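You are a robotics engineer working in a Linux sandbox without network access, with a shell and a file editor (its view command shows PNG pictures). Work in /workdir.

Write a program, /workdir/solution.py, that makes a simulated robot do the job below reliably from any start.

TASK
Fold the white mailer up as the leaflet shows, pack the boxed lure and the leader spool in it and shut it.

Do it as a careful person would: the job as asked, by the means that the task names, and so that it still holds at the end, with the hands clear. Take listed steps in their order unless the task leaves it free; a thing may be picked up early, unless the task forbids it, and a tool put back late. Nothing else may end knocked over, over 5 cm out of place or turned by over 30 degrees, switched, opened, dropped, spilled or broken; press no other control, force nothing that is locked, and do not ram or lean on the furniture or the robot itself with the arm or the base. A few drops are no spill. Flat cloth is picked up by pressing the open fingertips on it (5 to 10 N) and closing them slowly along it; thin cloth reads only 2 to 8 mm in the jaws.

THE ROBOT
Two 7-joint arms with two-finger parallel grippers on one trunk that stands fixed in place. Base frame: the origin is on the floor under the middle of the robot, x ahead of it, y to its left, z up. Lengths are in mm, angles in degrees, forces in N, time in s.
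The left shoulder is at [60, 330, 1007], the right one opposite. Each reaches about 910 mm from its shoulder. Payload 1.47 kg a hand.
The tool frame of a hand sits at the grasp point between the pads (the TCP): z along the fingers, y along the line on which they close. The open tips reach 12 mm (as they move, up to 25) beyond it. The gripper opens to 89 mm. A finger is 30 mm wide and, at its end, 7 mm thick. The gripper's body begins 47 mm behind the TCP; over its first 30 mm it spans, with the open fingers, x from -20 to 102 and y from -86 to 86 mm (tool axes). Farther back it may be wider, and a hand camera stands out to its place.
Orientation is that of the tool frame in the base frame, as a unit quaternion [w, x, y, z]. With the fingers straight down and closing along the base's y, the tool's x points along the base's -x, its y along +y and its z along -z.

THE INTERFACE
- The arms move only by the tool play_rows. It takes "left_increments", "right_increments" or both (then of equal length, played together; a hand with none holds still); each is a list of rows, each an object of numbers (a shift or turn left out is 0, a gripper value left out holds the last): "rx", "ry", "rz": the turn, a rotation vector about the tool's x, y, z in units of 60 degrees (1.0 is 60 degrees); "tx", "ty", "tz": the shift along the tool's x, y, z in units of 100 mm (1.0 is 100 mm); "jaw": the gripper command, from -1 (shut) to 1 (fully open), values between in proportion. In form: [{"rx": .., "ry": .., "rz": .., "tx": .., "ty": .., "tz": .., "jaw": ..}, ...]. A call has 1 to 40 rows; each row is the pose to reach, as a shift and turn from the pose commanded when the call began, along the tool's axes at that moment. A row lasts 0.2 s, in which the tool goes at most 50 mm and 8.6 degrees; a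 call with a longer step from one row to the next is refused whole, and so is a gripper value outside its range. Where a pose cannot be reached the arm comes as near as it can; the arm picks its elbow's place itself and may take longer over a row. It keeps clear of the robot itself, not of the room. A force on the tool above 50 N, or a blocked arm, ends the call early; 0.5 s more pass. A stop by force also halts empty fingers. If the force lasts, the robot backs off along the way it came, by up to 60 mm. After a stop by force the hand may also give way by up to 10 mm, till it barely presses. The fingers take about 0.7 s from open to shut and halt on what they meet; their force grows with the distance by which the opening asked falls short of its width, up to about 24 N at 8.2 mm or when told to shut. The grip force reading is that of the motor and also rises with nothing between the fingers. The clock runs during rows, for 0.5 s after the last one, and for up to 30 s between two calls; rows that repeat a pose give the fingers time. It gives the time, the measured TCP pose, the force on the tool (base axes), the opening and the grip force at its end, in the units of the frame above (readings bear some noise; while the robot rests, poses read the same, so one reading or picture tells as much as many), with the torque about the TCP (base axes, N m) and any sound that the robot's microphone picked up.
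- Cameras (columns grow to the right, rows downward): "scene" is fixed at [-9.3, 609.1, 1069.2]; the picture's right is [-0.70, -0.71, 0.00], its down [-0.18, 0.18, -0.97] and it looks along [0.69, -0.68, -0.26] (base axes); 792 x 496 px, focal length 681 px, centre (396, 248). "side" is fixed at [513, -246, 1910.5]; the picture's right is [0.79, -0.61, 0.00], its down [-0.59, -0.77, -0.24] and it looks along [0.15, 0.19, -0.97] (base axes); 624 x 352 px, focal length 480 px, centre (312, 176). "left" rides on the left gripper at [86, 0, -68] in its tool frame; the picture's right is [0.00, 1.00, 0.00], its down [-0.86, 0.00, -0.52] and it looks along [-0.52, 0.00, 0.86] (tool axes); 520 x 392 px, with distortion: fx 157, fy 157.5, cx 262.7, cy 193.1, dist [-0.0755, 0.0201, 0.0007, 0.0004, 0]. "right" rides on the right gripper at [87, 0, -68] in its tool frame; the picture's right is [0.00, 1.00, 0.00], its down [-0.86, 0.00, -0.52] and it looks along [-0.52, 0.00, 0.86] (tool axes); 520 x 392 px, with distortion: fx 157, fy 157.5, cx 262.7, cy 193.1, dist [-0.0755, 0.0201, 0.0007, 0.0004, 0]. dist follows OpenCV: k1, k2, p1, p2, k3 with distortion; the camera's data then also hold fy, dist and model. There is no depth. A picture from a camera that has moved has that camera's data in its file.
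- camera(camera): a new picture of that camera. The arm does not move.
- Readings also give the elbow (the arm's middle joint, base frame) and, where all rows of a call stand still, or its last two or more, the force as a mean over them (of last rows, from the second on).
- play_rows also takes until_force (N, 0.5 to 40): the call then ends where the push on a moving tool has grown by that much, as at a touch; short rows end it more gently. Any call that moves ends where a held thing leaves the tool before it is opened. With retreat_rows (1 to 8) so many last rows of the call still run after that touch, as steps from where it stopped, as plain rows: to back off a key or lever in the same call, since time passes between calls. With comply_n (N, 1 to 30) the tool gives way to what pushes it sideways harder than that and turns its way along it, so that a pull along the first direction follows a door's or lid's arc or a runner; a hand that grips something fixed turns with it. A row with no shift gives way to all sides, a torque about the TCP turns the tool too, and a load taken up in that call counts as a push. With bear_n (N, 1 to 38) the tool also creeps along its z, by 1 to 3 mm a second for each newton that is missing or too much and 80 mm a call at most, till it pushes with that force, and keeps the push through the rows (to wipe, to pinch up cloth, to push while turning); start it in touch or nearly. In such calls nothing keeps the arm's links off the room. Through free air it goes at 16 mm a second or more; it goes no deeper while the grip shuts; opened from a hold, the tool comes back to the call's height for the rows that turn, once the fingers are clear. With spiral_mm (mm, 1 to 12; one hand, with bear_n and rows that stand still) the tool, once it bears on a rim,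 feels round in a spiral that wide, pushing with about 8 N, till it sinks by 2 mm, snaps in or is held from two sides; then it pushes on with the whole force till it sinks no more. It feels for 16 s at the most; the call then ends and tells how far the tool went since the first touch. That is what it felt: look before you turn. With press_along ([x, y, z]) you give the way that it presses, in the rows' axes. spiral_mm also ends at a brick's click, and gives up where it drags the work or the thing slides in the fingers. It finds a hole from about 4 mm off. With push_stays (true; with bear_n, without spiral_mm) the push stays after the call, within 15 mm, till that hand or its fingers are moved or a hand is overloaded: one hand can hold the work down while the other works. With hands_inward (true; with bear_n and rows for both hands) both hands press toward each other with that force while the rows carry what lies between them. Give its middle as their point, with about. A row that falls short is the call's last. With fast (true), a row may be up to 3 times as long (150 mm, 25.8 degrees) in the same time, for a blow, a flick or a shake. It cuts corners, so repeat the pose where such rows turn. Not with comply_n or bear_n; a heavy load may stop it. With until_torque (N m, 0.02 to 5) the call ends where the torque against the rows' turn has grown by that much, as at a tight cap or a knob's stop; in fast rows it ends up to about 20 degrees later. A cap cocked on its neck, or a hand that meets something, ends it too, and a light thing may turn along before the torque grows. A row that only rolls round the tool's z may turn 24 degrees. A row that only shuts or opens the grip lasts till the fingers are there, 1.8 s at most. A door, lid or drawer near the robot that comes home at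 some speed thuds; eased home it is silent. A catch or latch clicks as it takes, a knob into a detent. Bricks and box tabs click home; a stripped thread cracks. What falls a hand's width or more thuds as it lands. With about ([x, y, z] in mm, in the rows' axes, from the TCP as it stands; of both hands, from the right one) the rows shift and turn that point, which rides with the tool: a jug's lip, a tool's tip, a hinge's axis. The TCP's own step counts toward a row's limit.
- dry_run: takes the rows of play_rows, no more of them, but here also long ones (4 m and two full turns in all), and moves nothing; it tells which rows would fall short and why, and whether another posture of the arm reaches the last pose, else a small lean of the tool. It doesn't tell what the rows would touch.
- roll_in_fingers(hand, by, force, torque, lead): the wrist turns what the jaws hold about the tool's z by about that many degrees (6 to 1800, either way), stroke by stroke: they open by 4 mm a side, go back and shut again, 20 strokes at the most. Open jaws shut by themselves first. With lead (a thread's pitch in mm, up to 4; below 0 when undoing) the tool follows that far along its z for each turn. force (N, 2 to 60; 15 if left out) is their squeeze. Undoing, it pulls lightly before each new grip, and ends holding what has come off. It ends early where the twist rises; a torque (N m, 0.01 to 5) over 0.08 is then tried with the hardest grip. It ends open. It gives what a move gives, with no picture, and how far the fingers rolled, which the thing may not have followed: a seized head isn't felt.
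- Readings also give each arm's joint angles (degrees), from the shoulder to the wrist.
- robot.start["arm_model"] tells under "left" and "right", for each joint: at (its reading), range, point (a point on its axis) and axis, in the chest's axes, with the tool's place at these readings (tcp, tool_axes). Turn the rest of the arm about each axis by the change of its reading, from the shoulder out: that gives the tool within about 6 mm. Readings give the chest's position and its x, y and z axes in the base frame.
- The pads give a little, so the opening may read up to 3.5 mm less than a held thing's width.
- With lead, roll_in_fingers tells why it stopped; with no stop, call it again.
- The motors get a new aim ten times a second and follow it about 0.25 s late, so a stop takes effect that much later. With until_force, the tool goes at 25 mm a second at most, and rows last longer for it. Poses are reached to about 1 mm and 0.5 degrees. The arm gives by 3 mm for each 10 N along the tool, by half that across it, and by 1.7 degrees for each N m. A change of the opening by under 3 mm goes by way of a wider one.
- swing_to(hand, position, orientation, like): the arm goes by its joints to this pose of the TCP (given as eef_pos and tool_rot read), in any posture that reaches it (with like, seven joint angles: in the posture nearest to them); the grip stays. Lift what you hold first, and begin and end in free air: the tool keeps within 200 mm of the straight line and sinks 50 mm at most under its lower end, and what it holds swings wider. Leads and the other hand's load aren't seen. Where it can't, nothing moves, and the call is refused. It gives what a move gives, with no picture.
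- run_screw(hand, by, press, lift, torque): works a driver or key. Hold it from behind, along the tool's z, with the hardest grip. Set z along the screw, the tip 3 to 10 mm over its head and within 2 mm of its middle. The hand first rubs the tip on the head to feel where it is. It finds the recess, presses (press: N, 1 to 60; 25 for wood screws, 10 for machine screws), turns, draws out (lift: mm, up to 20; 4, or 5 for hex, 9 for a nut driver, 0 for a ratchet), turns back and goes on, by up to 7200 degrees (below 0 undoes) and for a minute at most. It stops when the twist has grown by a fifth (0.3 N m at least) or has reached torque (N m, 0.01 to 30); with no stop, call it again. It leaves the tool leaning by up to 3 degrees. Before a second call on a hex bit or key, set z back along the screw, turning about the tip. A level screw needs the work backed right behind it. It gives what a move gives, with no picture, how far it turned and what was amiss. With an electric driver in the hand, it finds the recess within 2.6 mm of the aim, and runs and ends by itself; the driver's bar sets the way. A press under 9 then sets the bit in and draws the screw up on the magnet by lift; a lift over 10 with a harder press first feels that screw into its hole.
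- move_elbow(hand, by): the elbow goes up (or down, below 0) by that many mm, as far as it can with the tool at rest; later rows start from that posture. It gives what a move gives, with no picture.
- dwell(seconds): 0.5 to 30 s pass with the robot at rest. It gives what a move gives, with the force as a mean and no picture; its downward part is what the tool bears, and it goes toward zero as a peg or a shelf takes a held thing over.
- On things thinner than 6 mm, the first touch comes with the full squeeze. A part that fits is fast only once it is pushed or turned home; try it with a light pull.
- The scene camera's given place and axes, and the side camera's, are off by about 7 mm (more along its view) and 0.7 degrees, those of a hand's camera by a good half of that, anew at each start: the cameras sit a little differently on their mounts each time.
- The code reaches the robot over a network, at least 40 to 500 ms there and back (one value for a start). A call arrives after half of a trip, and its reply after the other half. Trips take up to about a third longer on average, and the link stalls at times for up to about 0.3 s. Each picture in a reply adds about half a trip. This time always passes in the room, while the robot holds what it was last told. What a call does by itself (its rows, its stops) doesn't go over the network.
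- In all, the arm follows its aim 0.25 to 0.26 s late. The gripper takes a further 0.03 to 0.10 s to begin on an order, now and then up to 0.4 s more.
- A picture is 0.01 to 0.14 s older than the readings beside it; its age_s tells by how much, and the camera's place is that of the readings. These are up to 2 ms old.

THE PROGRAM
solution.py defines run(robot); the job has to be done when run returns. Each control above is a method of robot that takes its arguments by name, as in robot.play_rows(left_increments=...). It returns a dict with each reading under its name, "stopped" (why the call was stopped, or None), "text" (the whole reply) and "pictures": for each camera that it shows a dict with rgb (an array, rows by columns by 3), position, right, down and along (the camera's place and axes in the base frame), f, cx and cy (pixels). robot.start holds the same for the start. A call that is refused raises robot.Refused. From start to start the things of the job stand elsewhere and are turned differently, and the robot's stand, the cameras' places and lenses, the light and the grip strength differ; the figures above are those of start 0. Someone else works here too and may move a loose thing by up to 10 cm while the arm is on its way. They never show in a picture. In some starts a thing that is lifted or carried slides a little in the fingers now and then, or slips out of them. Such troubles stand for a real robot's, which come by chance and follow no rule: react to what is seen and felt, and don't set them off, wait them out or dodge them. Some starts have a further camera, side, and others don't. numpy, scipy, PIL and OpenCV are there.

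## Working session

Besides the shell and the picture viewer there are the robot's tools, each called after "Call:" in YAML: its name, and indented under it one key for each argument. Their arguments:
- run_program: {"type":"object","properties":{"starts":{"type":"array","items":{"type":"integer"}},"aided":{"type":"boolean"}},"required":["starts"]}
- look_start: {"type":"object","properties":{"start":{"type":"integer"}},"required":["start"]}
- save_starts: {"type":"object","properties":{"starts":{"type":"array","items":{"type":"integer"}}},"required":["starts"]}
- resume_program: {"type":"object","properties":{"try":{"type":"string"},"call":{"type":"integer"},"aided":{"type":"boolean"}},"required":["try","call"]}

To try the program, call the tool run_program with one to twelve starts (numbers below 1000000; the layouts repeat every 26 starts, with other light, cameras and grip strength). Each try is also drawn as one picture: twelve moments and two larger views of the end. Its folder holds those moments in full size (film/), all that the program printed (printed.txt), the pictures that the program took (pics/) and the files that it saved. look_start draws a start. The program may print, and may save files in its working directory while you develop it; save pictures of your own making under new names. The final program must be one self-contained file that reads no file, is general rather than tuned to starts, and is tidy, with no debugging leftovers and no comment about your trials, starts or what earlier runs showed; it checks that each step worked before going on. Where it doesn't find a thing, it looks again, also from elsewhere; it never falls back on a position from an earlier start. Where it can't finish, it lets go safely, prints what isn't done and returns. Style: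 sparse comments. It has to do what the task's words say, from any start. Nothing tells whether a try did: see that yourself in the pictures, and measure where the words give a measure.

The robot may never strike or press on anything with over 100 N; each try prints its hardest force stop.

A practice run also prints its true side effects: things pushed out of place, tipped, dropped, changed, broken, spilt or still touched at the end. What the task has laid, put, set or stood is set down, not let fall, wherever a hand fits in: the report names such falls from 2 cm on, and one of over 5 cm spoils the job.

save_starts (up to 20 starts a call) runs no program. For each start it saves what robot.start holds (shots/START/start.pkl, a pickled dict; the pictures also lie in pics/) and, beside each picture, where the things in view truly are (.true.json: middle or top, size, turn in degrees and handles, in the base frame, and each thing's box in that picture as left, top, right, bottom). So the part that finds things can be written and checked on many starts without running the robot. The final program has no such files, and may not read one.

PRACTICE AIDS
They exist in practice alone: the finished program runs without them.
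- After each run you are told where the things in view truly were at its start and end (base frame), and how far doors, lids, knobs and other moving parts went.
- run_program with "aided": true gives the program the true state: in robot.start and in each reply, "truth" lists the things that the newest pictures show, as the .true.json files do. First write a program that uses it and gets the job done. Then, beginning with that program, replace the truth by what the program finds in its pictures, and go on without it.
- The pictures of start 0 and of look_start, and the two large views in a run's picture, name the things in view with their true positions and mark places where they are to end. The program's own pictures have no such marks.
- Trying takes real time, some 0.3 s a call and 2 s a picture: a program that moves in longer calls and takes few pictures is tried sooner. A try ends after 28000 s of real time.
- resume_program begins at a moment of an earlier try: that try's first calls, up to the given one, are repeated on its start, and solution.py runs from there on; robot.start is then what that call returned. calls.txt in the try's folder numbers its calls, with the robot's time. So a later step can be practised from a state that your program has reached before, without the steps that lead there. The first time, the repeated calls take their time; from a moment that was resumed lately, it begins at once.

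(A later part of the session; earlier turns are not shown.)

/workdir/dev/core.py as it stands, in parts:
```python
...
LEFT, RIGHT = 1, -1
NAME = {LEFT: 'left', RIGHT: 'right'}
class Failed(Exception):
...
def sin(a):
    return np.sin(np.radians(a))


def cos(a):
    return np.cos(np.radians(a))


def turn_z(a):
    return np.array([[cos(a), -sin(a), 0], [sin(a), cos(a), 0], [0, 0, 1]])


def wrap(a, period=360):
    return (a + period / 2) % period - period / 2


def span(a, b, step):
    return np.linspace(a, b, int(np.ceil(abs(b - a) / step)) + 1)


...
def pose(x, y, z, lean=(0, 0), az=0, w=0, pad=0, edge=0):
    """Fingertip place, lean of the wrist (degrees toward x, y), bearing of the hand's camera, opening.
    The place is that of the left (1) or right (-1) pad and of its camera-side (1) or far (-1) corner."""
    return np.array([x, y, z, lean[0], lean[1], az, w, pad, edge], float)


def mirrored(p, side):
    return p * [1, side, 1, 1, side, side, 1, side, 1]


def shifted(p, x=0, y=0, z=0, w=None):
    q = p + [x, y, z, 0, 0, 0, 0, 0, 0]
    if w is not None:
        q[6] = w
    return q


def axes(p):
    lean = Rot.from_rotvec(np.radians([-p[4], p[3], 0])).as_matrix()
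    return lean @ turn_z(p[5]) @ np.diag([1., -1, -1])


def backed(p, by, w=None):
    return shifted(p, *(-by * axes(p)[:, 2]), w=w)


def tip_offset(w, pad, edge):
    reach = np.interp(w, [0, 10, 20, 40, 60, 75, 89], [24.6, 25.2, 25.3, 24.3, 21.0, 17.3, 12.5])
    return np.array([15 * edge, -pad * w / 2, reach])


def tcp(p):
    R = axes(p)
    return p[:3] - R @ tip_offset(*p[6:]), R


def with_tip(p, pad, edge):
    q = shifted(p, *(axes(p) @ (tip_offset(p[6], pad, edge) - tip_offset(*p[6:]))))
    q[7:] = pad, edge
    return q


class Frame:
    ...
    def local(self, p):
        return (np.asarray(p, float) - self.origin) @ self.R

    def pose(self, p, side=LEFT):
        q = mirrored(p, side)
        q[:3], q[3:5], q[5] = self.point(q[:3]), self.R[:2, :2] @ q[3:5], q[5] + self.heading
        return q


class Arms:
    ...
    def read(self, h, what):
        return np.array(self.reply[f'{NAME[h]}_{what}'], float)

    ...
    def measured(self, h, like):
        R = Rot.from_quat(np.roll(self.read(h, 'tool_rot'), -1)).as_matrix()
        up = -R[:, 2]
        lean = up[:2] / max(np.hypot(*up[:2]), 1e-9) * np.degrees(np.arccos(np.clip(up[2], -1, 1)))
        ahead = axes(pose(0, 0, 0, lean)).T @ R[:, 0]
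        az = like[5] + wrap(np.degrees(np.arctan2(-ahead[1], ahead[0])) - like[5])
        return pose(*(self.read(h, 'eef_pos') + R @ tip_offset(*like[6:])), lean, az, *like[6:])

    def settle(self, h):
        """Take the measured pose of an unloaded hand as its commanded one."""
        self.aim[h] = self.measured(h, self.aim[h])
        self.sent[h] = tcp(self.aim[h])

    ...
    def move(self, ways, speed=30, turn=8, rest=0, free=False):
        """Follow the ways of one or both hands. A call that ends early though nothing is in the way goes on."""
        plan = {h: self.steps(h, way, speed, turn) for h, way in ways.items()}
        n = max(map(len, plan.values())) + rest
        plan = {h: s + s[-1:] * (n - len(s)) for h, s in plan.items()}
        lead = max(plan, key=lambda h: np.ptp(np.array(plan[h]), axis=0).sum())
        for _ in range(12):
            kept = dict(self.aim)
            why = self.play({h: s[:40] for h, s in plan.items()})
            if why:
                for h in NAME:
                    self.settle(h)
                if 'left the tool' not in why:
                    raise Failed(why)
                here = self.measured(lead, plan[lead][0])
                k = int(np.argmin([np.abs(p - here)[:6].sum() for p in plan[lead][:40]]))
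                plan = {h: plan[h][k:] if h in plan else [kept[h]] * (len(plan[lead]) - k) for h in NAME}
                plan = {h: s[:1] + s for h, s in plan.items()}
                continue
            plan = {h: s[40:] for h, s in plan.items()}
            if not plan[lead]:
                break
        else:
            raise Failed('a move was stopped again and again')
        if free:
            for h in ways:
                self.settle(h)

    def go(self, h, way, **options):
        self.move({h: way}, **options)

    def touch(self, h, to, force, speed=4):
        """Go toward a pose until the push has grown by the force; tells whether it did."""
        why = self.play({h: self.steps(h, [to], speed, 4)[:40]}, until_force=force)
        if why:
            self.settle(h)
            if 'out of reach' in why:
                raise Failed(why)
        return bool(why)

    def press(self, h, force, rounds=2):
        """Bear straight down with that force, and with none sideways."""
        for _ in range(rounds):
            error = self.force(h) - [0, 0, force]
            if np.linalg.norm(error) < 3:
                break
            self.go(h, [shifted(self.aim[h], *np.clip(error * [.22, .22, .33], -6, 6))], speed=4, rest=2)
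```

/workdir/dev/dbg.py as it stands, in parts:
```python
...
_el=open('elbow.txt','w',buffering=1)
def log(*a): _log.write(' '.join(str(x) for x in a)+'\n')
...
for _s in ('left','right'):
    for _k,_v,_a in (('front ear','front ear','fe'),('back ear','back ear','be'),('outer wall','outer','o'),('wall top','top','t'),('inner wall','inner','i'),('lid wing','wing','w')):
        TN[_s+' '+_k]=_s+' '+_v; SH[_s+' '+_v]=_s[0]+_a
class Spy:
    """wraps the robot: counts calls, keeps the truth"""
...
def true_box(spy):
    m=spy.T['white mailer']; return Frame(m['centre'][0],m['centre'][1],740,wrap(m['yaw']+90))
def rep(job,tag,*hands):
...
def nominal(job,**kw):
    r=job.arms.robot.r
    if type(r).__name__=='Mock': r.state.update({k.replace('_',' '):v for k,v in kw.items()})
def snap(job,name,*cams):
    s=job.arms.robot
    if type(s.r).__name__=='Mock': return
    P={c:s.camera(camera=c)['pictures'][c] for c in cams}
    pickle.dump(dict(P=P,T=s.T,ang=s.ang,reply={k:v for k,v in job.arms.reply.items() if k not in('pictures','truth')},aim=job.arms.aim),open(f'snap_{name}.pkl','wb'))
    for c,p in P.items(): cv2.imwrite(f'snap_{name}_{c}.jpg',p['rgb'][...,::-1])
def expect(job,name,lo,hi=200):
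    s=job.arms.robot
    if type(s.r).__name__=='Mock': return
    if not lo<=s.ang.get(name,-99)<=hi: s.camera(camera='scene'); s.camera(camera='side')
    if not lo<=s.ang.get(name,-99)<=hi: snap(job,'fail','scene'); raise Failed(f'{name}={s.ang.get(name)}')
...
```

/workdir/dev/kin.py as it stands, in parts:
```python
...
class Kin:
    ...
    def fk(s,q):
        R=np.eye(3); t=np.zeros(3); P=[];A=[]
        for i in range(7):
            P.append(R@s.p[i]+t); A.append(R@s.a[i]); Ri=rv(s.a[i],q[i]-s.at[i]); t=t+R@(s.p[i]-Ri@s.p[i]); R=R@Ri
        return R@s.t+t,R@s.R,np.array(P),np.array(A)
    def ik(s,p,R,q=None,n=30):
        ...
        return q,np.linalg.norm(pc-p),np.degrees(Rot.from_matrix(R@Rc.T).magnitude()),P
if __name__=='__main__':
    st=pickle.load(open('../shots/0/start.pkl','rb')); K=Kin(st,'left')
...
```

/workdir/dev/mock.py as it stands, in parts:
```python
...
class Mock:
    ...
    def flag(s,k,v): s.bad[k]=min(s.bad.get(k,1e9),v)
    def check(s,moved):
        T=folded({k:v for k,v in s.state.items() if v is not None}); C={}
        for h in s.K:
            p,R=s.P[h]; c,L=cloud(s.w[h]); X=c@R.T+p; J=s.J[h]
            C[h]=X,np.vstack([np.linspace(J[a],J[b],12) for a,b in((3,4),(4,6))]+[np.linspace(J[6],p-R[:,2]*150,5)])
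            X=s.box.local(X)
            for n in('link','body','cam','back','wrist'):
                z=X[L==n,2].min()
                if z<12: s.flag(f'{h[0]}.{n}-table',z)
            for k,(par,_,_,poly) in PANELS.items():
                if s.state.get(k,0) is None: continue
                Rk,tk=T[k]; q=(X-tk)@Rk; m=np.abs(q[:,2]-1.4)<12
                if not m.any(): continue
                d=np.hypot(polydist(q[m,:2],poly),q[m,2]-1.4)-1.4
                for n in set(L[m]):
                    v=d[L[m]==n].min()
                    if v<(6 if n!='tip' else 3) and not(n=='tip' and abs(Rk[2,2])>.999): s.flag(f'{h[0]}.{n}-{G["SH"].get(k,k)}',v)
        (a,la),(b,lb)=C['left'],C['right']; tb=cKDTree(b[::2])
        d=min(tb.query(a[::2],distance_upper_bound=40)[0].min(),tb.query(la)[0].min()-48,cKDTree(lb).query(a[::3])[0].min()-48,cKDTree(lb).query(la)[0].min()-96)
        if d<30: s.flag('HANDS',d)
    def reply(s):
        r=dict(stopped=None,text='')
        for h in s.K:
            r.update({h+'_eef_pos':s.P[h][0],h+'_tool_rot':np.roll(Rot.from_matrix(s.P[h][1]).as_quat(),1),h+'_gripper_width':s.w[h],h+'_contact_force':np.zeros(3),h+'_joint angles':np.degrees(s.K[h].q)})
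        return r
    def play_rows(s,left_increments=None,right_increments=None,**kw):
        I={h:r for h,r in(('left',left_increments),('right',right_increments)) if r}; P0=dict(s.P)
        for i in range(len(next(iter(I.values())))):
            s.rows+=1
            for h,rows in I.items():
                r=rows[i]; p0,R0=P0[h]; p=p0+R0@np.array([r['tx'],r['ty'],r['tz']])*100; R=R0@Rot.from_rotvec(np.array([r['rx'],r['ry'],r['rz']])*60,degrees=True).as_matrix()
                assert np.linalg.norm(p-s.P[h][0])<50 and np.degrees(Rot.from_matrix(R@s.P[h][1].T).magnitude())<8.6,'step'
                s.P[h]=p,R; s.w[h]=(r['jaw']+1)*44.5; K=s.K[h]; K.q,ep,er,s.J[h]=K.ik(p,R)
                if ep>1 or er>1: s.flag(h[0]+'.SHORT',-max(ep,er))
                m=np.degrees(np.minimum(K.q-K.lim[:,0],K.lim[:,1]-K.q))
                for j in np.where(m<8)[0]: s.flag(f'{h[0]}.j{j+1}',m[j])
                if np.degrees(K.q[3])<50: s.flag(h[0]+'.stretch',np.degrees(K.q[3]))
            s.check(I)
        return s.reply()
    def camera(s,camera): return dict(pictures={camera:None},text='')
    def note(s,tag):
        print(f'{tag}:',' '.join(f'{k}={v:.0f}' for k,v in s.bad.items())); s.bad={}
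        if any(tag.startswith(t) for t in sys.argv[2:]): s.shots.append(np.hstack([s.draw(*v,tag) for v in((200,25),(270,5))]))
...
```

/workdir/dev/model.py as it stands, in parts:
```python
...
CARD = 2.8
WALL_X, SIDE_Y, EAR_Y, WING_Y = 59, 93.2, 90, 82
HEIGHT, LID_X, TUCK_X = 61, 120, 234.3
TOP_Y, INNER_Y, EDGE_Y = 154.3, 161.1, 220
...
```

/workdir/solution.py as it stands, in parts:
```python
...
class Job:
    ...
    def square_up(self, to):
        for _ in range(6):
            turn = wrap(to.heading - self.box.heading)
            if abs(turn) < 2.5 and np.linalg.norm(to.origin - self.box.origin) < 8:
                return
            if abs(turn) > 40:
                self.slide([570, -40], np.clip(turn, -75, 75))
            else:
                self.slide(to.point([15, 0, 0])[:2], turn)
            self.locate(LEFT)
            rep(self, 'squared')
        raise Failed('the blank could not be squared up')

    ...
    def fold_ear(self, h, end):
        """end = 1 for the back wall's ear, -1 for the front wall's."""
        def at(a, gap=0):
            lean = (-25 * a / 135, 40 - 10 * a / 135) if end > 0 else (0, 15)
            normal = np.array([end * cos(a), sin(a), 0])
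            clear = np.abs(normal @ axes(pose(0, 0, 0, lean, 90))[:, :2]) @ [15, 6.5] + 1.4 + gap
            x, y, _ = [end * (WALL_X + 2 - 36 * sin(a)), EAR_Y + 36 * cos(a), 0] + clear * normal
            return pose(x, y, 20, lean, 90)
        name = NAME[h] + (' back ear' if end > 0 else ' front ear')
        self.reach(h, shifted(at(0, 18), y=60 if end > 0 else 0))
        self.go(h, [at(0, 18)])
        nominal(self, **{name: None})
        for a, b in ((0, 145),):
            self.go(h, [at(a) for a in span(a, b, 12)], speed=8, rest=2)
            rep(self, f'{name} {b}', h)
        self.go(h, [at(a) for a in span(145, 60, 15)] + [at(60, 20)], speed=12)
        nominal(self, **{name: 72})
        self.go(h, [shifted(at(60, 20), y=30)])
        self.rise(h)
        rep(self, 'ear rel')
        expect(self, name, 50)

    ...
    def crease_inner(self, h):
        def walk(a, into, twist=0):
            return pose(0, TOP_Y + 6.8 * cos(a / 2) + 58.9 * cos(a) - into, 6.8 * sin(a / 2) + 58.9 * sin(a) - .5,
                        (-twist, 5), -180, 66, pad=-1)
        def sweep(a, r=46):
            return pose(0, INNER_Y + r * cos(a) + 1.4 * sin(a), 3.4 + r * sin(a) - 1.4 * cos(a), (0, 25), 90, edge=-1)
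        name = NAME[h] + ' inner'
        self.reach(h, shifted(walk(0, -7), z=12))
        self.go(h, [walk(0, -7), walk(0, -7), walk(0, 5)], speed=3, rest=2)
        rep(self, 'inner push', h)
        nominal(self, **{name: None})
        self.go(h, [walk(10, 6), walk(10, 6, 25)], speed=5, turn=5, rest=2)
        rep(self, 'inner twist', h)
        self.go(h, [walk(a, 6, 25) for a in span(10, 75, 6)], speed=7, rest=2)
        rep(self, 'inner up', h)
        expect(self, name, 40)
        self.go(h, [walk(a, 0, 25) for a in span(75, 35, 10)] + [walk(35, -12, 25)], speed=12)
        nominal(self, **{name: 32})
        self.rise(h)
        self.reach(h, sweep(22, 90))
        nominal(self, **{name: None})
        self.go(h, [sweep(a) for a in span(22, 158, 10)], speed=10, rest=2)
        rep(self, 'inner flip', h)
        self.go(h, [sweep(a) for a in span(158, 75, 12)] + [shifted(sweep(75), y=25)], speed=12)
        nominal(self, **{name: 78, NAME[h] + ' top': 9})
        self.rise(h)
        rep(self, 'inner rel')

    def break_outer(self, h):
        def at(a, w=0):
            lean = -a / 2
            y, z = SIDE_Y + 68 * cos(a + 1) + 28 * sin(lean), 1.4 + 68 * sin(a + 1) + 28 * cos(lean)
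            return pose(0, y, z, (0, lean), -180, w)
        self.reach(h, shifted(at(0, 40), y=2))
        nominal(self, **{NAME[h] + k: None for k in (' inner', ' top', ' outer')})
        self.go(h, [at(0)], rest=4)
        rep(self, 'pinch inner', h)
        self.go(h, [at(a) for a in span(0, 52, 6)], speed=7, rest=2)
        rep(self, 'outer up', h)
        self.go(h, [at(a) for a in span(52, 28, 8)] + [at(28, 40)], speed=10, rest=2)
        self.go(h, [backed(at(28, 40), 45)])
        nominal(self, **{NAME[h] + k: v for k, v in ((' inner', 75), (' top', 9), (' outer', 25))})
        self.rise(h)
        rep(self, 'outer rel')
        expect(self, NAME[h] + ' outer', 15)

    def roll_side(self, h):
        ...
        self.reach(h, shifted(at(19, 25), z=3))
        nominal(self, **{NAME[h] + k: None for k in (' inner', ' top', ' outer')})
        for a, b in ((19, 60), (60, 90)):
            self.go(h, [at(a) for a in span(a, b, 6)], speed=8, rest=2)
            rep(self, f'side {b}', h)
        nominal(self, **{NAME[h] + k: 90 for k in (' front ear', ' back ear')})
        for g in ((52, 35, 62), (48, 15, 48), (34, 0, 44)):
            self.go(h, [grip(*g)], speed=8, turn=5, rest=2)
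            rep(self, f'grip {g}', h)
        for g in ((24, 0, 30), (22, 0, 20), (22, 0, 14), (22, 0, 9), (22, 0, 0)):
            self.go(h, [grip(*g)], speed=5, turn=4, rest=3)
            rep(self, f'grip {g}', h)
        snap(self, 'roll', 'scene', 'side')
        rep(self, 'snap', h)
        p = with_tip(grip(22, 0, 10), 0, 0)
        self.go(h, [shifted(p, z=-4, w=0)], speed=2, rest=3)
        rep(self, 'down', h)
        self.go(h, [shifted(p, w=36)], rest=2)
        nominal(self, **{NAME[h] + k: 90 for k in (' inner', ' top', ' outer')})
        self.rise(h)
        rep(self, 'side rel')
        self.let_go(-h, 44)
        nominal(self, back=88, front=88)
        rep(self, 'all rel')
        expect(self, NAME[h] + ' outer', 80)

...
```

```bash
cd /workdir/dev; cp fold.py fold_old.py; python3 - <<'E'
s=open('core.py').read()
s=s.replace('''def backed(p, by''','''def turn_y(a):
    return np.array([[cos(a), 0, sin(a)], [0, 1, 0], [-sin(a), 0, cos(a)]])


def oriented(place, R, near, w=0, pad=0, edge=0):
    """The pose with these tool axes whose bearing is nearest to the given one."""
    up = -R[:, 2]
    lean = up[:2] / max(np.hypot(*up[:2]), 1e-9) * np.degrees(np.arccos(np.clip(up[2], -1, 1)))
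    ahead = axes(pose(0, 0, 0, lean)).T @ R[:, 0]
    return pose(*place, lean, near + wrap(np.degrees(np.arctan2(-ahead[1], ahead[0])) - near), w, pad, edge)


def backed(p, by''')
a=s.index("        up = -R[:, 2]\n        lean = up[:2] / max(np.hypot(*up[:2]), 1e-9) * np.degrees(np.arccos(np.clip(up[2], -1, 1)))\n        ahead = axes(pose(0, 0, 0, lean)).T @ R[:, 0]\n        az =")
b=s.index("    def settle")
s=s[:a]+"        return oriented(self.read(h, 'eef_pos') + R @ tip_offset(*like[6:]), R, *like[5:])\n\n"+s[b:]
s=s.replace('''        if free:
            for h in ways:
                self.settle(h)
''','''        if free:
            for h in ways:
                drift(self, h, 'free')
                self.settle(h)

    def swing(self, h, p):
        """Go by the joints into the arm's plain posture, elbow up."""
        p = shifted(p, w=self.aim[h][6])
        at, R = tcp(p)
        out = np.degrees(np.arctan2(330 - h * at[1], at[0] - 60))
        self.reply = self.robot.swing_to(hand=NAME[h], position=at.tolist(),
                                         orientation=np.roll(Rot.from_matrix(R).as_quat(), 1).tolist(),
                                         like=[float(a) for a in (out, -12, 0, 130, 0, 60, h * p[5] + out)])
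        self.aim[h] = p
        drift(self, h, 'swing')
        self.settle(h)
        if self.reply['stopped']:
            raise Failed(self.reply['stopped'])
''')
open('core.py','w').write(s)
s=open('dbg.py').read()
s+='''def drift(arms,h,tag):
    if type(arms.robot.r).__name__!='Mock': _el.write(f'   {tag} {NAME[h][0]} {(arms.measured(h,arms.aim[h])-arms.aim[h])[:6]}\\n')
def angle(job,name,default):
    s=job.arms.robot
    return default if type(s.r).__name__=='Mock' else s.ang.get(name,default)
def true_item(job,name):
    t=job.arms.robot.T[name]; return Frame(*t['centre'][:2],740,t['yaw'])
'''
open('dbg.py','w').write(s)
E
cat > fold.py <<'E'


# ---------------------------------------------------------------- folding; ways are written for the left hand

def on_wall(a, r, hinge, out=1.4):
    """Distance from the middle and height of a point on the outer face of a wall that is raised by a."""
    return hinge + r * cos(a) + out * sin(a), 1.4 + r * sin(a) - out * cos(a)


def on_lid(back, lid, r, d=0):
    """The point r along the lid and d on its inner side, and the lid's axes (along, left, inner side)."""
    R = turn_y(-back - lid)
    return np.array([WALL_X + HEIGHT * cos(back), 0, 1.4 + HEIGHT * sin(back)]) + R @ [r, 0, d], R


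def wing_grip(back, lid, wing, r, d, slant, w=0):
    """A pinch on the wing, r along its crease and d out from it, the hand slanting outward in its plane."""
    at, R = on_lid(back, lid, r)
    along, out = R[:, 0], R @ [0, cos(wing), sin(wing)]
    z, x = -cos(slant) * along - sin(slant) * out, sin(slant) * along - cos(slant) * out
    return oriented(at + [0, WING_Y, 0] + d * out, np.c_[x, np.cross(z, x), z], wing - 90, w)


class Job:
    def __init__(self, robot):
        self.arms = Arms(robot)
        self.box = None

    def move(self, ways, **options):
        self.arms.move({h: [self.box.pose(p, h) for p in way] for h, way in ways.items()}, **options)

    def go(self, h, way, **options):
        self.move({h: way}, **options)

    def at(self, h):
        p = self.arms.aim[h].copy()
        p[:3], p[3:5], p[5] = self.box.local(p[:3]), p[3:5] @ self.box.R[:2, :2], p[5] - self.box.heading
        return mirrored(p, h)

    def aside(self, h, az=None, w=None):
        """Wait beside the work, where there is room to turn the hand."""
        p = mirrored(self.arms.aim[h], h)
        q = pose(450, 255, self.box.origin[2] + 215, az=np.clip(p[5], -150, 120), w=p[6] if w is None else w)
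        self.arms.go(h, [mirrored(q, h)], speed=45)
        q[5] = np.clip(q[5] if az is None else az, -150, 120)
        self.arms.swing(h, mirrored(q, h))

    def reach(self, h, p, over=150):
        above = shifted(p, z=max(over - p[2], 0))
        if abs(self.at(h)[5] - p[5]) > 45:
            self.aside(h, p[5], p[6])
        self.go(h, [above, p], speed=35, rest=2, free=True)

    def rise(self, h, to=150):
        p = self.at(h)
        if p[6] > 0:
            p[6] = min(p[6] + 5, 89)
        self.go(h, [shifted(p, z=10), shifted(p, z=max(to - p[2], 10))])

    def hold(self, h, p, force=22):
        self.reach(h, shifted(p, z=12))
        self.go(h, [shifted(p, z=-.3 * force)], speed=5, rest=2)
        self.arms.press(h, force, 3)

    def locate(self, h):
        self.arms.robot.camera(camera=NAME[h])
        self.box = true_box(self.arms.robot)

    def shove(self, corner, to):
        """Fingertips in two opposite corners of the flat blank's outline take it along the table."""
        start, turn = self.box, wrap(to.heading - self.box.heading)
        quarters = {h: 90 * round((-25 * h - start.heading - turn / 2) / 90) for h in NAME}

        def at(h, f, gap, z):
            frame = Frame(*(start.origin + f * (to.origin - start.origin)), start.heading + f * turn)
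            half = np.abs(turn_z(quarters[h])[:2, :2]) @ [15, 6.5]
            return frame.pose(pose(*(h * corner * ([60, 144.5] + half + gap)), z, az=quarters[h]))
        arms = self.arms
        arms.move({h: [shifted(at(h, 0, 9, 0), z=130), at(h, 0, 9, 10)] for h in NAME}, speed=40, rest=2, free=True)
        arms.move({h: [at(h, 0, 9, .3), at(h, 0, .5, .3)] for h in NAME}, speed=4, rest=2)
        rep(self, 'caged', LEFT, RIGHT)
        nominal(self, box=to)
        arms.move({h: [at(h, f, .5, .3) for f in np.linspace(0, 1, 2 + int(abs(turn) / 8))[1:]] for h in NAME}, speed=14, rest=2)
        rep(self, 'shoved', LEFT, RIGHT)
        arms.move({h: [at(h, 1, 4, 1), at(h, 1, 4, 10), at(h, 1, 4, 130)] for h in NAME}, speed=40)

    def square_up(self, to):
        for _ in range(5):
            turn = wrap(to.heading - self.box.heading)
            if abs(turn) < 2.5 and np.linalg.norm(to.origin - self.box.origin) < 8:
                return
            choices = []
            for corner in ([1, 1], [-1, 1], [-1, -1], [1, -1]):
                bearing = wrap(self.box.heading + np.degrees(np.arctan2(155 * corner[1], 70 * corner[0])))
                if 20 <= bearing <= 160:
                    part = np.clip(bearing + turn, 24, 156) - bearing
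                    choices.append((abs(turn - part) + abs(bearing + part / 2 - 90) / 100, part, corner))
            _, part, corner = min(choices)
            self.shove(np.array(corner), to if abs(part - turn) < 1 else Frame(555, -30, to.origin[2], self.box.heading + part))
            self.locate(LEFT)
            rep(self, 'squared')
        raise Failed('the blank could not be squared up')

    def break_front(self, h):
        def at(a, r=50):
            return pose(-WALL_X - r * cos(a), 45, r * sin(a), (-30, 10), -180, edge=-1)
        self.reach(h, at(-22, 90))
        nominal(self, front=None, left_front_ear=None, right_front_ear=None)
        self.go(h, [at(a) for a in span(-25, 45, 7)], speed=8, rest=2)
        rep(self, 'F up', h)
        self.go(h, [at(a) for a in span(45, 5, 10)] + [at(5, 85), shifted(at(5, 85), z=145)], speed=25)
        nominal(self, front=22, left_front_ear=0, right_front_ear=0)
        rep(self, 'F rel')

    def break_back(self, h):
        def at(a, into, twist=0):
            x, y = np.array([WALL_X + 162 * cos(a), 102]) - into * np.array([cos(18), sin(18)])
            return pose(x, y, 162 * sin(a) - .5, turn_z(18)[:2, :2] @ [5, twist], 108, 70, pad=-1)
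        self.reach(h, shifted(at(0, -6), z=12))
        self.go(h, [at(0, -6), at(0, -6), at(0, 5)], speed=3, rest=2)
        rep(self, 'B push', h)
        nominal(self, back=None, lid=None, tuck=None, left_wing=None, right_wing=None, left_back_ear=None, right_back_ear=None)
        self.go(h, [at(4.5, 5), at(4.5, 5, 28)], speed=5, turn=5, rest=2)
        rep(self, 'B twist', h)
        self.go(h, [at(a, 6, 28) for a in span(5, 68, 3.5)], speed=11, rest=2)
        rep(self, 'B up', h)
        expect(self, 'back', 45)
        self.go(h, [at(a, 2, 28) for a in span(68, 30, 6)] + [at(30, -15, 28), shifted(at(30, -15, 28), y=90, z=30)], speed=25)
        nominal(self, back=25, lid=0, tuck=0, left_wing=0, right_wing=0, left_back_ear=0, right_back_ear=0)
        rep(self, 'B rel')

    def flip_back(self, h):
        def at(a, out=0):
            r, drop, y = (np.interp(a, [70, 95, 115, 135, 146], v) for v in
                          ([167, 150, 135, 90, 50], [18, 0, 0, 0, 0], [97, 97, 70, 30, 10]))
            return pose(WALL_X + r * cos(a) + out, y, r * sin(a) - drop + 2, (0, 20), 0, edge=-1)
        self.go(h, [shifted(at(30, 15), y=90, z=30), shifted(at(30, 15), y=60), at(30, 15)], rest=1, free=True)
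        nominal(self, back=None, lid=None, tuck=None, left_wing=None, right_wing=None, left_back_ear=None, right_back_ear=None)
        self.go(h, [at(a) for a in span(30, 150, 5.5)], speed=25, rest=2)
        rep(self, 'B flip', h)
        self.go(h, [at(a) for a in span(150, 70, 6)] + [at(70, 15), shifted(at(70, 15), y=120)], speed=30)
        nominal(self, back=72, lid=0, tuck=0, left_wing=0, right_wing=0, left_back_ear=0, right_back_ear=0)
        self.aside(h, -180)
        rep(self, 'B rel')
        expect(self, 'back', 65)

    def flip_front(self, h):
        def at(a, r=48):
            x, z = on_wall(a, r, WALL_X)
            return pose(-x, 45, z, (-30, 10), -180, edge=-1)
        self.reach(h, at(5, 90))
        nominal(self, front=None, left_front_ear=None, right_front_ear=None)
        self.go(h, [at(a) for a in span(5, 140, 12)], speed=12)
        self.go(h, [at(a) for a in span(140, 162, 4)], speed=5, rest=12)
        rep(self, 'F flip', h)
        self.go(h, [at(a) for a in span(162, 70, 12)] + [shifted(at(70), x=-25), shifted(at(70), x=-25, z=100)], speed=25)
        nominal(self, front=80, left_front_ear=0, right_front_ear=0)
        rep(self, 'F rel')
        expect(self, 'front', 70)

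    def fold_ear(self, h, end):
        """end = 1 for the back wall's ear, -1 for the front wall's."""
        def at(a, gap=0):
            lean = (-25 * a / 135, 40 - 10 * a / 135) if end > 0 else (0, 15)
            normal = np.array([end * cos(a), sin(a), 0])
            clear = np.abs(normal @ axes(pose(0, 0, 0, lean, 90))[:, :2]) @ [15, 6.5] + 1.4 + gap
            x, y, _ = [end * (WALL_X + 2 - 36 * sin(a)), EAR_Y + 36 * cos(a), 0] + clear * normal
            return pose(x, y, 20, lean, 90)
        name = NAME[h] + (' back ear' if end > 0 else ' front ear')
        self.reach(h, shifted(at(0, 22), y=60 if end > 0 else 0))
        nominal(self, **{name: None})
        self.go(h, [at(0, 22)] + [at(a) for a in span(0, 145, 14)], speed=12, rest=2)
        rep(self, name, h)
        self.go(h, [at(a) for a in span(145, 60, 15)] + [at(60, 20), shifted(at(60, 20), y=30), shifted(at(60, 20), y=30, z=130)], speed=30)
        nominal(self, **{name: 72})
        rep(self, 'ear rel')
        expect(self, name, 50)

    def pinch_front(self, h):
        p = pose(-WALL_X - 1, 35, 32, (0, 20), 90, 52)
        self.reach(h, shifted(p, x=-9))
        nominal(self, front=None)
        self.go(h, [shifted(p, w=0)] * 3 + [shifted(p, z=-2, w=0), shifted(p, z=-4, w=0)], rest=2)
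        self.arms.press(h, 12)
        rep(self, 'pinch F', h)

    def let_go(self, h, w=46):
        p = self.at(h)
        self.go(h, [shifted(p, z=3), shifted(p, z=3, w=w), shifted(p, z=3, w=w), shifted(p, z=150 - p[2], w=w)])

    def crease_inner(self, h):
        def walk(a, into, twist=0):
            return pose(0, TOP_Y + 6.8 * cos(a / 2) + 58.9 * cos(a) - into, 6.8 * sin(a / 2) + 58.9 * sin(a) - .5,
                        (-twist, 5), 0, 66, pad=1)

        def sweep(a, r=46):
            y, z = on_wall(a, r, INNER_Y, 8)
            return pose(0, y, z + 2, (-12, 35), 0)
        name = NAME[h] + ' inner'
        self.reach(h, shifted(walk(0, -7), z=12))
        self.go(h, [walk(0, -7), walk(0, -7), walk(0, 5)], speed=3, rest=2)
        rep(self, 'inner push', h)
        nominal(self, **{name: None})
        self.go(h, [walk(10, 6), walk(10, 6, 25)], speed=5, turn=5, rest=2)
        rep(self, 'inner twist', h)
        self.go(h, [walk(a, 6, 25) for a in span(10, 75, 6)], speed=7, rest=2)
        rep(self, 'inner up', h)
        expect(self, name, 40)
        self.go(h, [walk(a, 0, 25) for a in span(75, 35, 10)] + [walk(35, -12, 25), shifted(walk(35, -12, 25), z=40)], speed=20)
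        nominal(self, **{name: 32})
        self.reach(h, sweep(18, 85), 75)
        nominal(self, **{name: None})
        self.go(h, [sweep(a) for a in span(22, 158, 10)], speed=12, rest=2)
        rep(self, 'inner flip', h)
        self.go(h, [sweep(a) for a in span(158, 75, 12)] + [shifted(sweep(75), y=25), shifted(sweep(75), y=25, z=50)], speed=25)
        nominal(self, **{name: 78, NAME[h] + ' top': 2})
        rep(self, 'inner rel')

    def crease_outer(self, h):
        def lift(a, w=0):
            lean = -a / 2
            y, z = SIDE_Y + 68 * cos(a + 1) + 28 * sin(lean), 1.4 + 68 * sin(a + 1) + 28 * cos(lean)
            return pose(0, y, z, (-15, lean), 0, w)

        def push(a, r=54):
            y, z = on_wall(a, r, SIDE_Y, 7)
            return pose(0, y, z, (-12, 38), 0)
        self.reach(h, shifted(lift(0, 44), y=5), 95)
        nominal(self, **{NAME[h] + k: None for k in (' inner', ' top', ' outer')})
        self.go(h, [lift(0)], rest=4)
        rep(self, 'pinch inner', h)
        self.go(h, [lift(a) for a in span(0, 54, 6)], speed=7, rest=2)
        rep(self, 'outer up', h)
        self.go(h, [lift(a) for a in span(54, 26, 8)] + [lift(26, 40)] * 3, speed=10)
        self.go(h, [backed(lift(26, 40), 50), shifted(push(10, 100), z=85)])
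        nominal(self, **{NAME[h] + k: v for k, v in ((' inner', 75), (' top', 2), (' outer', 22))})
        rep(self, 'outer rel')
        expect(self, NAME[h] + ' outer', 15)
        self.reach(h, push(9, 100), 0)
        nominal(self, **{NAME[h] + k: None for k in (' inner', ' top', ' outer')})
        self.go(h, [push(14, 60)] + [push(a) for a in span(24, 93, 9)], speed=10, rest=2)
        rep(self, 'outer raised', h)
        self.go(h, [push(a) for a in span(93, 45, 12)] + [push(38, 95), shifted(push(38, 95), z=90)], speed=25)
        nominal(self, **{NAME[h] + k: v for k, v in ((' inner', 75), (' top', 2), (' outer', 48))})
        rep(self, 'outer rel')
        expect(self, NAME[h] + ' outer', 38)

    def hold_back(self, h):
        """Pinch the flat wing and stand the back wall upright by it."""
        def at(a, w=0, down=0):
            return wing_grip(a, 0, 0, 55 - down, 30, 50, w)
        self.reach(h, backed(at(70, 60), 45))
        nominal(self, back=None, lid=None, tuck=None, left_wing=None, right_wing=None, left_back_ear=None, right_back_ear=None)
        self.go(h, [at(70, 60), at(70)], speed=15, rest=3)
        self.go(h, [at(70, 0, 3)] + [at(a, 0, 3) for a in span(74, 92, 3)], rest=2)
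        rep(self, 'hold B', h)

    def roll_side(self, h):
        def at(a):
            return pose(-5, *on_wall(a, 56, SIDE_Y), (0, 38), -180, 89, pad=-1)

        def grip(z, lean, w):
            return pose(-5, SIDE_Y + 1, z, (-10 * (1 - lean / 38), lean), -180, w, pad=-1)
        self.reach(h, backed(at(40), 45))
        nominal(self, **{NAME[h] + k: None for k in (' inner', ' top', ' outer')})
        self.go(h, [at(a) for a in span(40, 90, 7)], speed=10, rest=2)
        rep(self, 'side 90', h, -h)
        nominal(self, **{NAME[h] + k: 90 for k in (' front ear', ' back ear')})
        for g in ((55, 38, 58), (48, 15, 48), (38, 0, 42), (28, 0, 32), (22, 0, 20), (22, 0, 0), (22, 0, 0)):
            self.go(h, [grip(*g)], speed=6, turn=5, rest=3)
            rep(self, f'grip {g}', h, -h)
        p = with_tip(grip(22, 0, 10), 0, 0)
        self.go(h, [shifted(p, z=-5, w=0)], speed=2, rest=3)
        rep(self, 'down', h, -h)
        self.go(h, [shifted(p, w=36)], rest=2)
        nominal(self, **{NAME[h] + k: 90 for k in (' inner', ' top', ' outer')})
        self.rise(h)
        rep(self, 'side rel')
        expect(self, NAME[h] + ' outer', 80)

    def walls(self):
        h = LEFT
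        self.aside(h, -180)
        self.hold(-h, pose(-5, 10, CARD, (0, 20), 90, 56))
        self.locate(-h)
        rep(self, 'hold', -h)
        self.break_front(h)
        self.break_back(h)
        self.rise(-h)
        self.hold(-h, pose(0, 168, CARD, (0, 20), 90, 70), 25)
        self.locate(h)
        rep(self, 'hold', -h)
        self.flip_back(h)
        self.rise(-h)
        self.locate(h)
        self.hold(-h, pose(20, 45, CARD, (-9, 0), -180, 50))
        self.locate(h)
        rep(self, 'hold', -h)
        self.flip_front(h)
        self.rise(-h)

    def ears(self):
        for h in (LEFT, RIGHT):
            self.aside(h, 90, 0)
            self.locate(h)
            self.pinch_front(-h)
            self.locate(h)
            for end in (1, -1):
                self.fold_ear(h, end)
            if h == LEFT:
                self.let_go(-h)
                nominal(self, front=80)

    def side(self, h, first):
        self.aside(h, 0)
        self.locate(h)
        if not first:
            self.pinch_front(-h)
            self.locate(h)
        self.crease_inner(h)
        self.locate(h)
        self.crease_outer(h)
        self.aside(h, -180, 89)
        if first:
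            self.let_go(-h)
            nominal(self, front=80)
            self.locate(h)
            self.hold_back(-h)
        self.locate(h)
        self.roll_side(h)
        if first:
            p = shifted(self.at(-h), z=2)
            self.go(-h, [p] + [shifted(p, w=40)] * 2 + [backed(p, 60, 40)])
            nominal(self, back=87, lid=0, tuck=0, left_wing=0, right_wing=0, left_back_ear=75, right_back_ear=90)
        else:
            self.let_go(-h)
        nominal(self, front=87)
        rep(self, 'all rel')
E
cat > shut.py <<'E'

    def crease_tuck(self, h):
        """Pinch the tuck from the side and roll it forward."""
        def at(a, w=0):
            crease, R = on_lid(90, 0, TUCK_X - LID_X)
            along = R @ [cos(a), 0, sin(a)]
            z, x = -cos(20) * np.array([0, 1, 0]) - sin(20) * along, cos(20) * along - sin(20) * np.array([0, 1, 0])
            return oriented(crease + 24 * along + [0, 52, 0], np.c_[x, np.cross(z, x), z], a - 90, w)
        self.aside(h, -90, 60)
        self.go(h, [backed(at(0, 60), 70)], speed=40, rest=2, free=True)
        nominal(self, tuck=None)
        self.go(h, [at(0, 60), at(0)], speed=15, rest=3)
        rep(self, 'pinch T', h, -h)
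        self.go(h, [at(a) for a in span(0, 104, 7)], rest=2)
        rep(self, 'T rolled', h, -h)
        self.go(h, [at(a) for a in span(104, 55, 7)] + [at(55, 30)] * 2 + [backed(at(55, 30), 80)])
        nominal(self, tuck=52)
        rep(self, 'T rel')

    def wings_in(self):
        def at(wing, lid=0, w=0, down=0):
            return shifted(wing_grip(89, lid, wing, 72, 32, 38, w), z=-down)
        for h in NAME:
            self.aside(h, -90, 50)
        self.locate(LEFT)
        self.move({h: [backed(at(0, 0, 50), 45)] for h in NAME}, speed=40, rest=2, free=True)
        nominal(self, left_wing=None, right_wing=None)
        self.move({h: [at(0, 0, 50), at(0)] for h in NAME}, speed=15, rest=3)
        rep(self, 'pinch W', LEFT, RIGHT)
        for a, b in ((0, 45), (45, 98)):
            self.move({h: [at(k, down=2) for k in span(a, b, 5)] for h in NAME}, rest=2)
            rep(self, f'wings {b}', LEFT, RIGHT)
        nominal(self, lid=None, tuck=None)
        for a, b in ((0, 25), (25, 48)):
            self.move({h: [at(98, k, down=2) for k in span(a, b, 3)] for h in NAME}, rest=2)
            rep(self, f'lid {b}', LEFT, RIGHT)
        p = at(92, 48, 16)
        self.move({h: [p] * 3 + [backed(p, 70), shifted(backed(p, 70), y=100, z=60)] for h in NAME}, speed=25)
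        nominal(self, lid=38, tuck=52, left_wing=90, right_wing=90)
        rep(self, 'wings rel')

    def shut(self, h):
        def on_top(lid, r=60, gap=0):
            return pose(*(on_lid(89, lid, r, -1.4 - gap)[0] + [0, 40, 0]), (10, 15), 0, edge=-1)

        def on_tuck(lid, tuck, gap=0):
            crease, R = on_lid(89, lid, TUCK_X - LID_X)
            at = crease + R @ turn_y(-tuck) @ [42, 0, -1.4 - gap]
            return pose(*(at + [0, 30, 0]), (-25, -5), -180, edge=-1)
        self.aside(h, 0, 0)
        self.aside(-h, -180, 0)
        self.locate(h)
        rep(self, 'before shut')
        self.reach(h, on_top(25, 75, 10), 220)
        nominal(self, lid=None, tuck=None, left_wing=None, right_wing=None)
        self.go(h, [on_top(a, 75 - (a - 30) * .7) for a in span(30, 52, 4)], speed=8, rest=2)
        rep(self, 'lid 52', h)
        self.reach(-h, on_tuck(52, 40, 15), 200)
        for a, b in ((45, 80), (80, 112)):
            self.go(-h, [on_tuck(52, k) for k in span(a, b, 7)], speed=7, rest=2)
            rep(self, f'tuck {b}', h, -h)
        for a, b in ((52, 62), (62, 72)):
            self.move({h: [on_top(k) for k in span(a, b, 2)], -h: [on_tuck(min(k, 64), 112) for k in span(a, b, 2)]}, rest=2)
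            rep(self, f'lid {b}', h, -h)
        p = self.at(-h)
        self.go(-h, [shifted(p, x=-30, z=10), shifted(p, x=-30, y=150, z=100)])
        rep(self, 'tuck rel', h)
        self.go(h, [on_top(a, 60 + (a - 72) * 1.2) for a in span(72, 93, 3)], speed=5, rest=2)
        rep(self, 'lid 93', h)
        self.arms.press(h, 10)
        rep(self, 'lid pressed', h)
        self.rise(h)
        rep(self, 'lid rel')
        self.aside(h)
        for _ in range(3):
            self.arms.reply = self.arms.robot.dwell(seconds=5)
            rep(self, 'end')
E
cat > r1.py <<'E'

def run(robot):
    job=Job(Spy(robot)); job.box=true_box(job.arms.robot)
    try:
        for h in NAME: job.arms.swing(h,pose(450,255*h,980,az=-25*h))
        job.square_up(Frame(495,10,740,0))
        job.walls(); snap(job,'walls','scene')
        job.ears(); snap(job,'ears','scene')
        job.side(RIGHT,True); job.side(LEFT,False)
        job.aside(LEFT); job.aside(RIGHT); snap(job,'sides','scene','left','right'); job.locate(LEFT)
        job.pinch_front(RIGHT); job.locate(LEFT); job.crease_tuck(LEFT); job.let_go(RIGHT); nominal(job,front=87)
        job.wings_in(); job.shut(LEFT)
    except Failed as e: log('FAILED',e)
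E
python3 - <<'E'
s=open('mock.py').read()
s=s.replace("""s.w[h]=(r['jaw']+1)*44.5; K=s.K[h]; K.q,ep,er,s.J[h]=K.ik(p,R)""","""s.w[h]=(r['jaw']+1)*44.5; K=s.K[h]; K.q,ep,er,s.J[h]=K.ik6(p,R)""")
s=s.replace("""                if np.degrees(K.q[3])<50""","""                if abs(np.degrees(K.q[5]))<12: s.flag(h[0]+'.sing',abs(np.degrees(K.q[5])))
                if np.degrees(K.q[3])<50""")
s=s.replace("for j in np.where(m<8)[0]","for j in np.where(m<12)[0]")
s=s.replace("    def camera(s,camera): return dict(pictures={camera:None},text='')","""    def camera(s,camera): return dict(pictures={camera:None},text='',truth=s.start['truth'])
    def dwell(s,seconds): return s.reply()
    def swing_to(s,hand,position,orientation,like):
        K=s.K[hand]; R=Rot.from_quat(np.roll(orientation,-1)).as_matrix(); s.P[hand]=np.array(position),R
        K.q,ep,er,s.J[hand]=K.ik6(np.array(position),R,np.radians(like)); s.rows+=15; assert ep<1; return s.reply()""")
s=s.replace("    def note(s,tag):","""    def note(s,tag):
        if not s.bad and not any(tag.startswith(t) for t in sys.argv[2:]): return""")
s=s.replace("    def check(s,moved):\n","""    def check(s,moved):
        if 'box' in s.state:
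            s.box=b=s.state.pop('box'); s.start['truth'][0].update(centre=b.origin,yaw=b.heading-90); s.skip=True
""")
open('mock.py','w').write(s)
s=open('kin.py').read()
s=s.replace("if __name__","""    def ik6(s,p,R,q=None):
        q=(s.q if q is None else q).copy(); q[2]=0; k=[0,1,3,4,5,6]
        for it in range(60):
            pc,Rc,P,A=s.fk(q); e=np.r_[(p-pc)/300,Rot.from_matrix(R@Rc.T).as_rotvec()]
            if np.abs(e).max()<3e-4: break
            J=np.r_[np.cross(A,pc-P).T/300,A.T][:,k]; dq=J.T@np.linalg.solve(J@J.T+3e-4*np.eye(6),e); q[k]+=dq*min(1,.3/np.abs(dq).max())
        return q,np.linalg.norm(pc-p),np.degrees(Rot.from_matrix(R@Rc.T).magnitude()),P
if __name__""")
open('kin.py','w').write(s)
E
./mk fold.py shut.py r1.py; time python3 mock.py "(495,10,740,0)" "hold B" "T rolled" "lid 48" "tuck 112" 2>&1 | cut -c1-220
```

```text
F up: l.cam-table=-23 l.link-table=-16 l.body-table=-3 l.sing=10
F rel: l.sing=10
hold: r.link-table=11
B flip: r.link-table=11
B rel: r.link-table=11
F flip: l.sing=6 HANDS=21
F rel: l.sing=6 HANDS=21
pinch F: r.cam-F=1
inner twist: r.sing=0
inner up: r.sing=0
inner flip: r.sing=0
hold B: 
side 90: r.j7=-40 r.tip-rfe=-1
grip (55, 38, 58): r.j7=-36 r.tip-rfe=2
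grip (48, 15, 48): r.j7=-31 r.tip-rfe=2
grip (38, 0, 42): r.tip-rfe=2
grip (28, 0, 32): r.tip-rfe=2
grip (22, 0, 20): r.link-rfe=1
grip (22, 0, 0): r.tip-rfe=1 r.link-rfe=0
grip (22, 0, 0): r.tip-rfe=1 r.link-rfe=0
down: r.tip-rfe=-1 r.link-rfe=-1
side rel: r.link-rfe=1
inner twist: l.sing=2
inner up: l.sing=0
inner flip: l.sing=1
pinch inner: l.cam-lw=5
outer up: l.cam-lw=0 l.cam-T=-1 l.cam-L=-0
outer rel: l.cam-L=-0 l.cam-T=-1 l.cam-lw=0
outer raised: l.tip-lbe=3 l.cam-lw=5
outer rel: l.tip-lbe=3 l.cam-lw=5
side 90: l.j7=-42
grip (55, 38, 58): l.j7=-37
grip (48, 15, 48): l.j7=-32
grip (38, 0, 42): l.j7=9 l.tip-lbe=2
grip (28, 0, 32): l.tip-lbe=2
grip (22, 0, 0): l.tip-lbe=1
grip (22, 0, 0): l.tip-lbe=1
down: l.tip-lbe=-1
T rolled: l.j7=-81 l.body-lw=2 l.link-lw=2
T rel: l.body-lw=2 l.link-lw=2 l.j7=-81
pinch W: l.j7=-19
wings 45: r.sing=11
wings 98: r.sing=1 l.sing=2 HANDS=-44
lid 25: HANDS=-45
lid 48: HANDS=20 r.j7=-1 l.j6=6
wings rel: l.j6=-6 r.j7=0 r.j4=8
before shut: l.j4=6 l.j6=6 l.j5=-5 l.j7=9 r.j4=6
tuck 112: 
lid 72: r.tip-F=1
rows 2077
real	0m37.093s
user	0m36.523s
sys	0m0.581s
```

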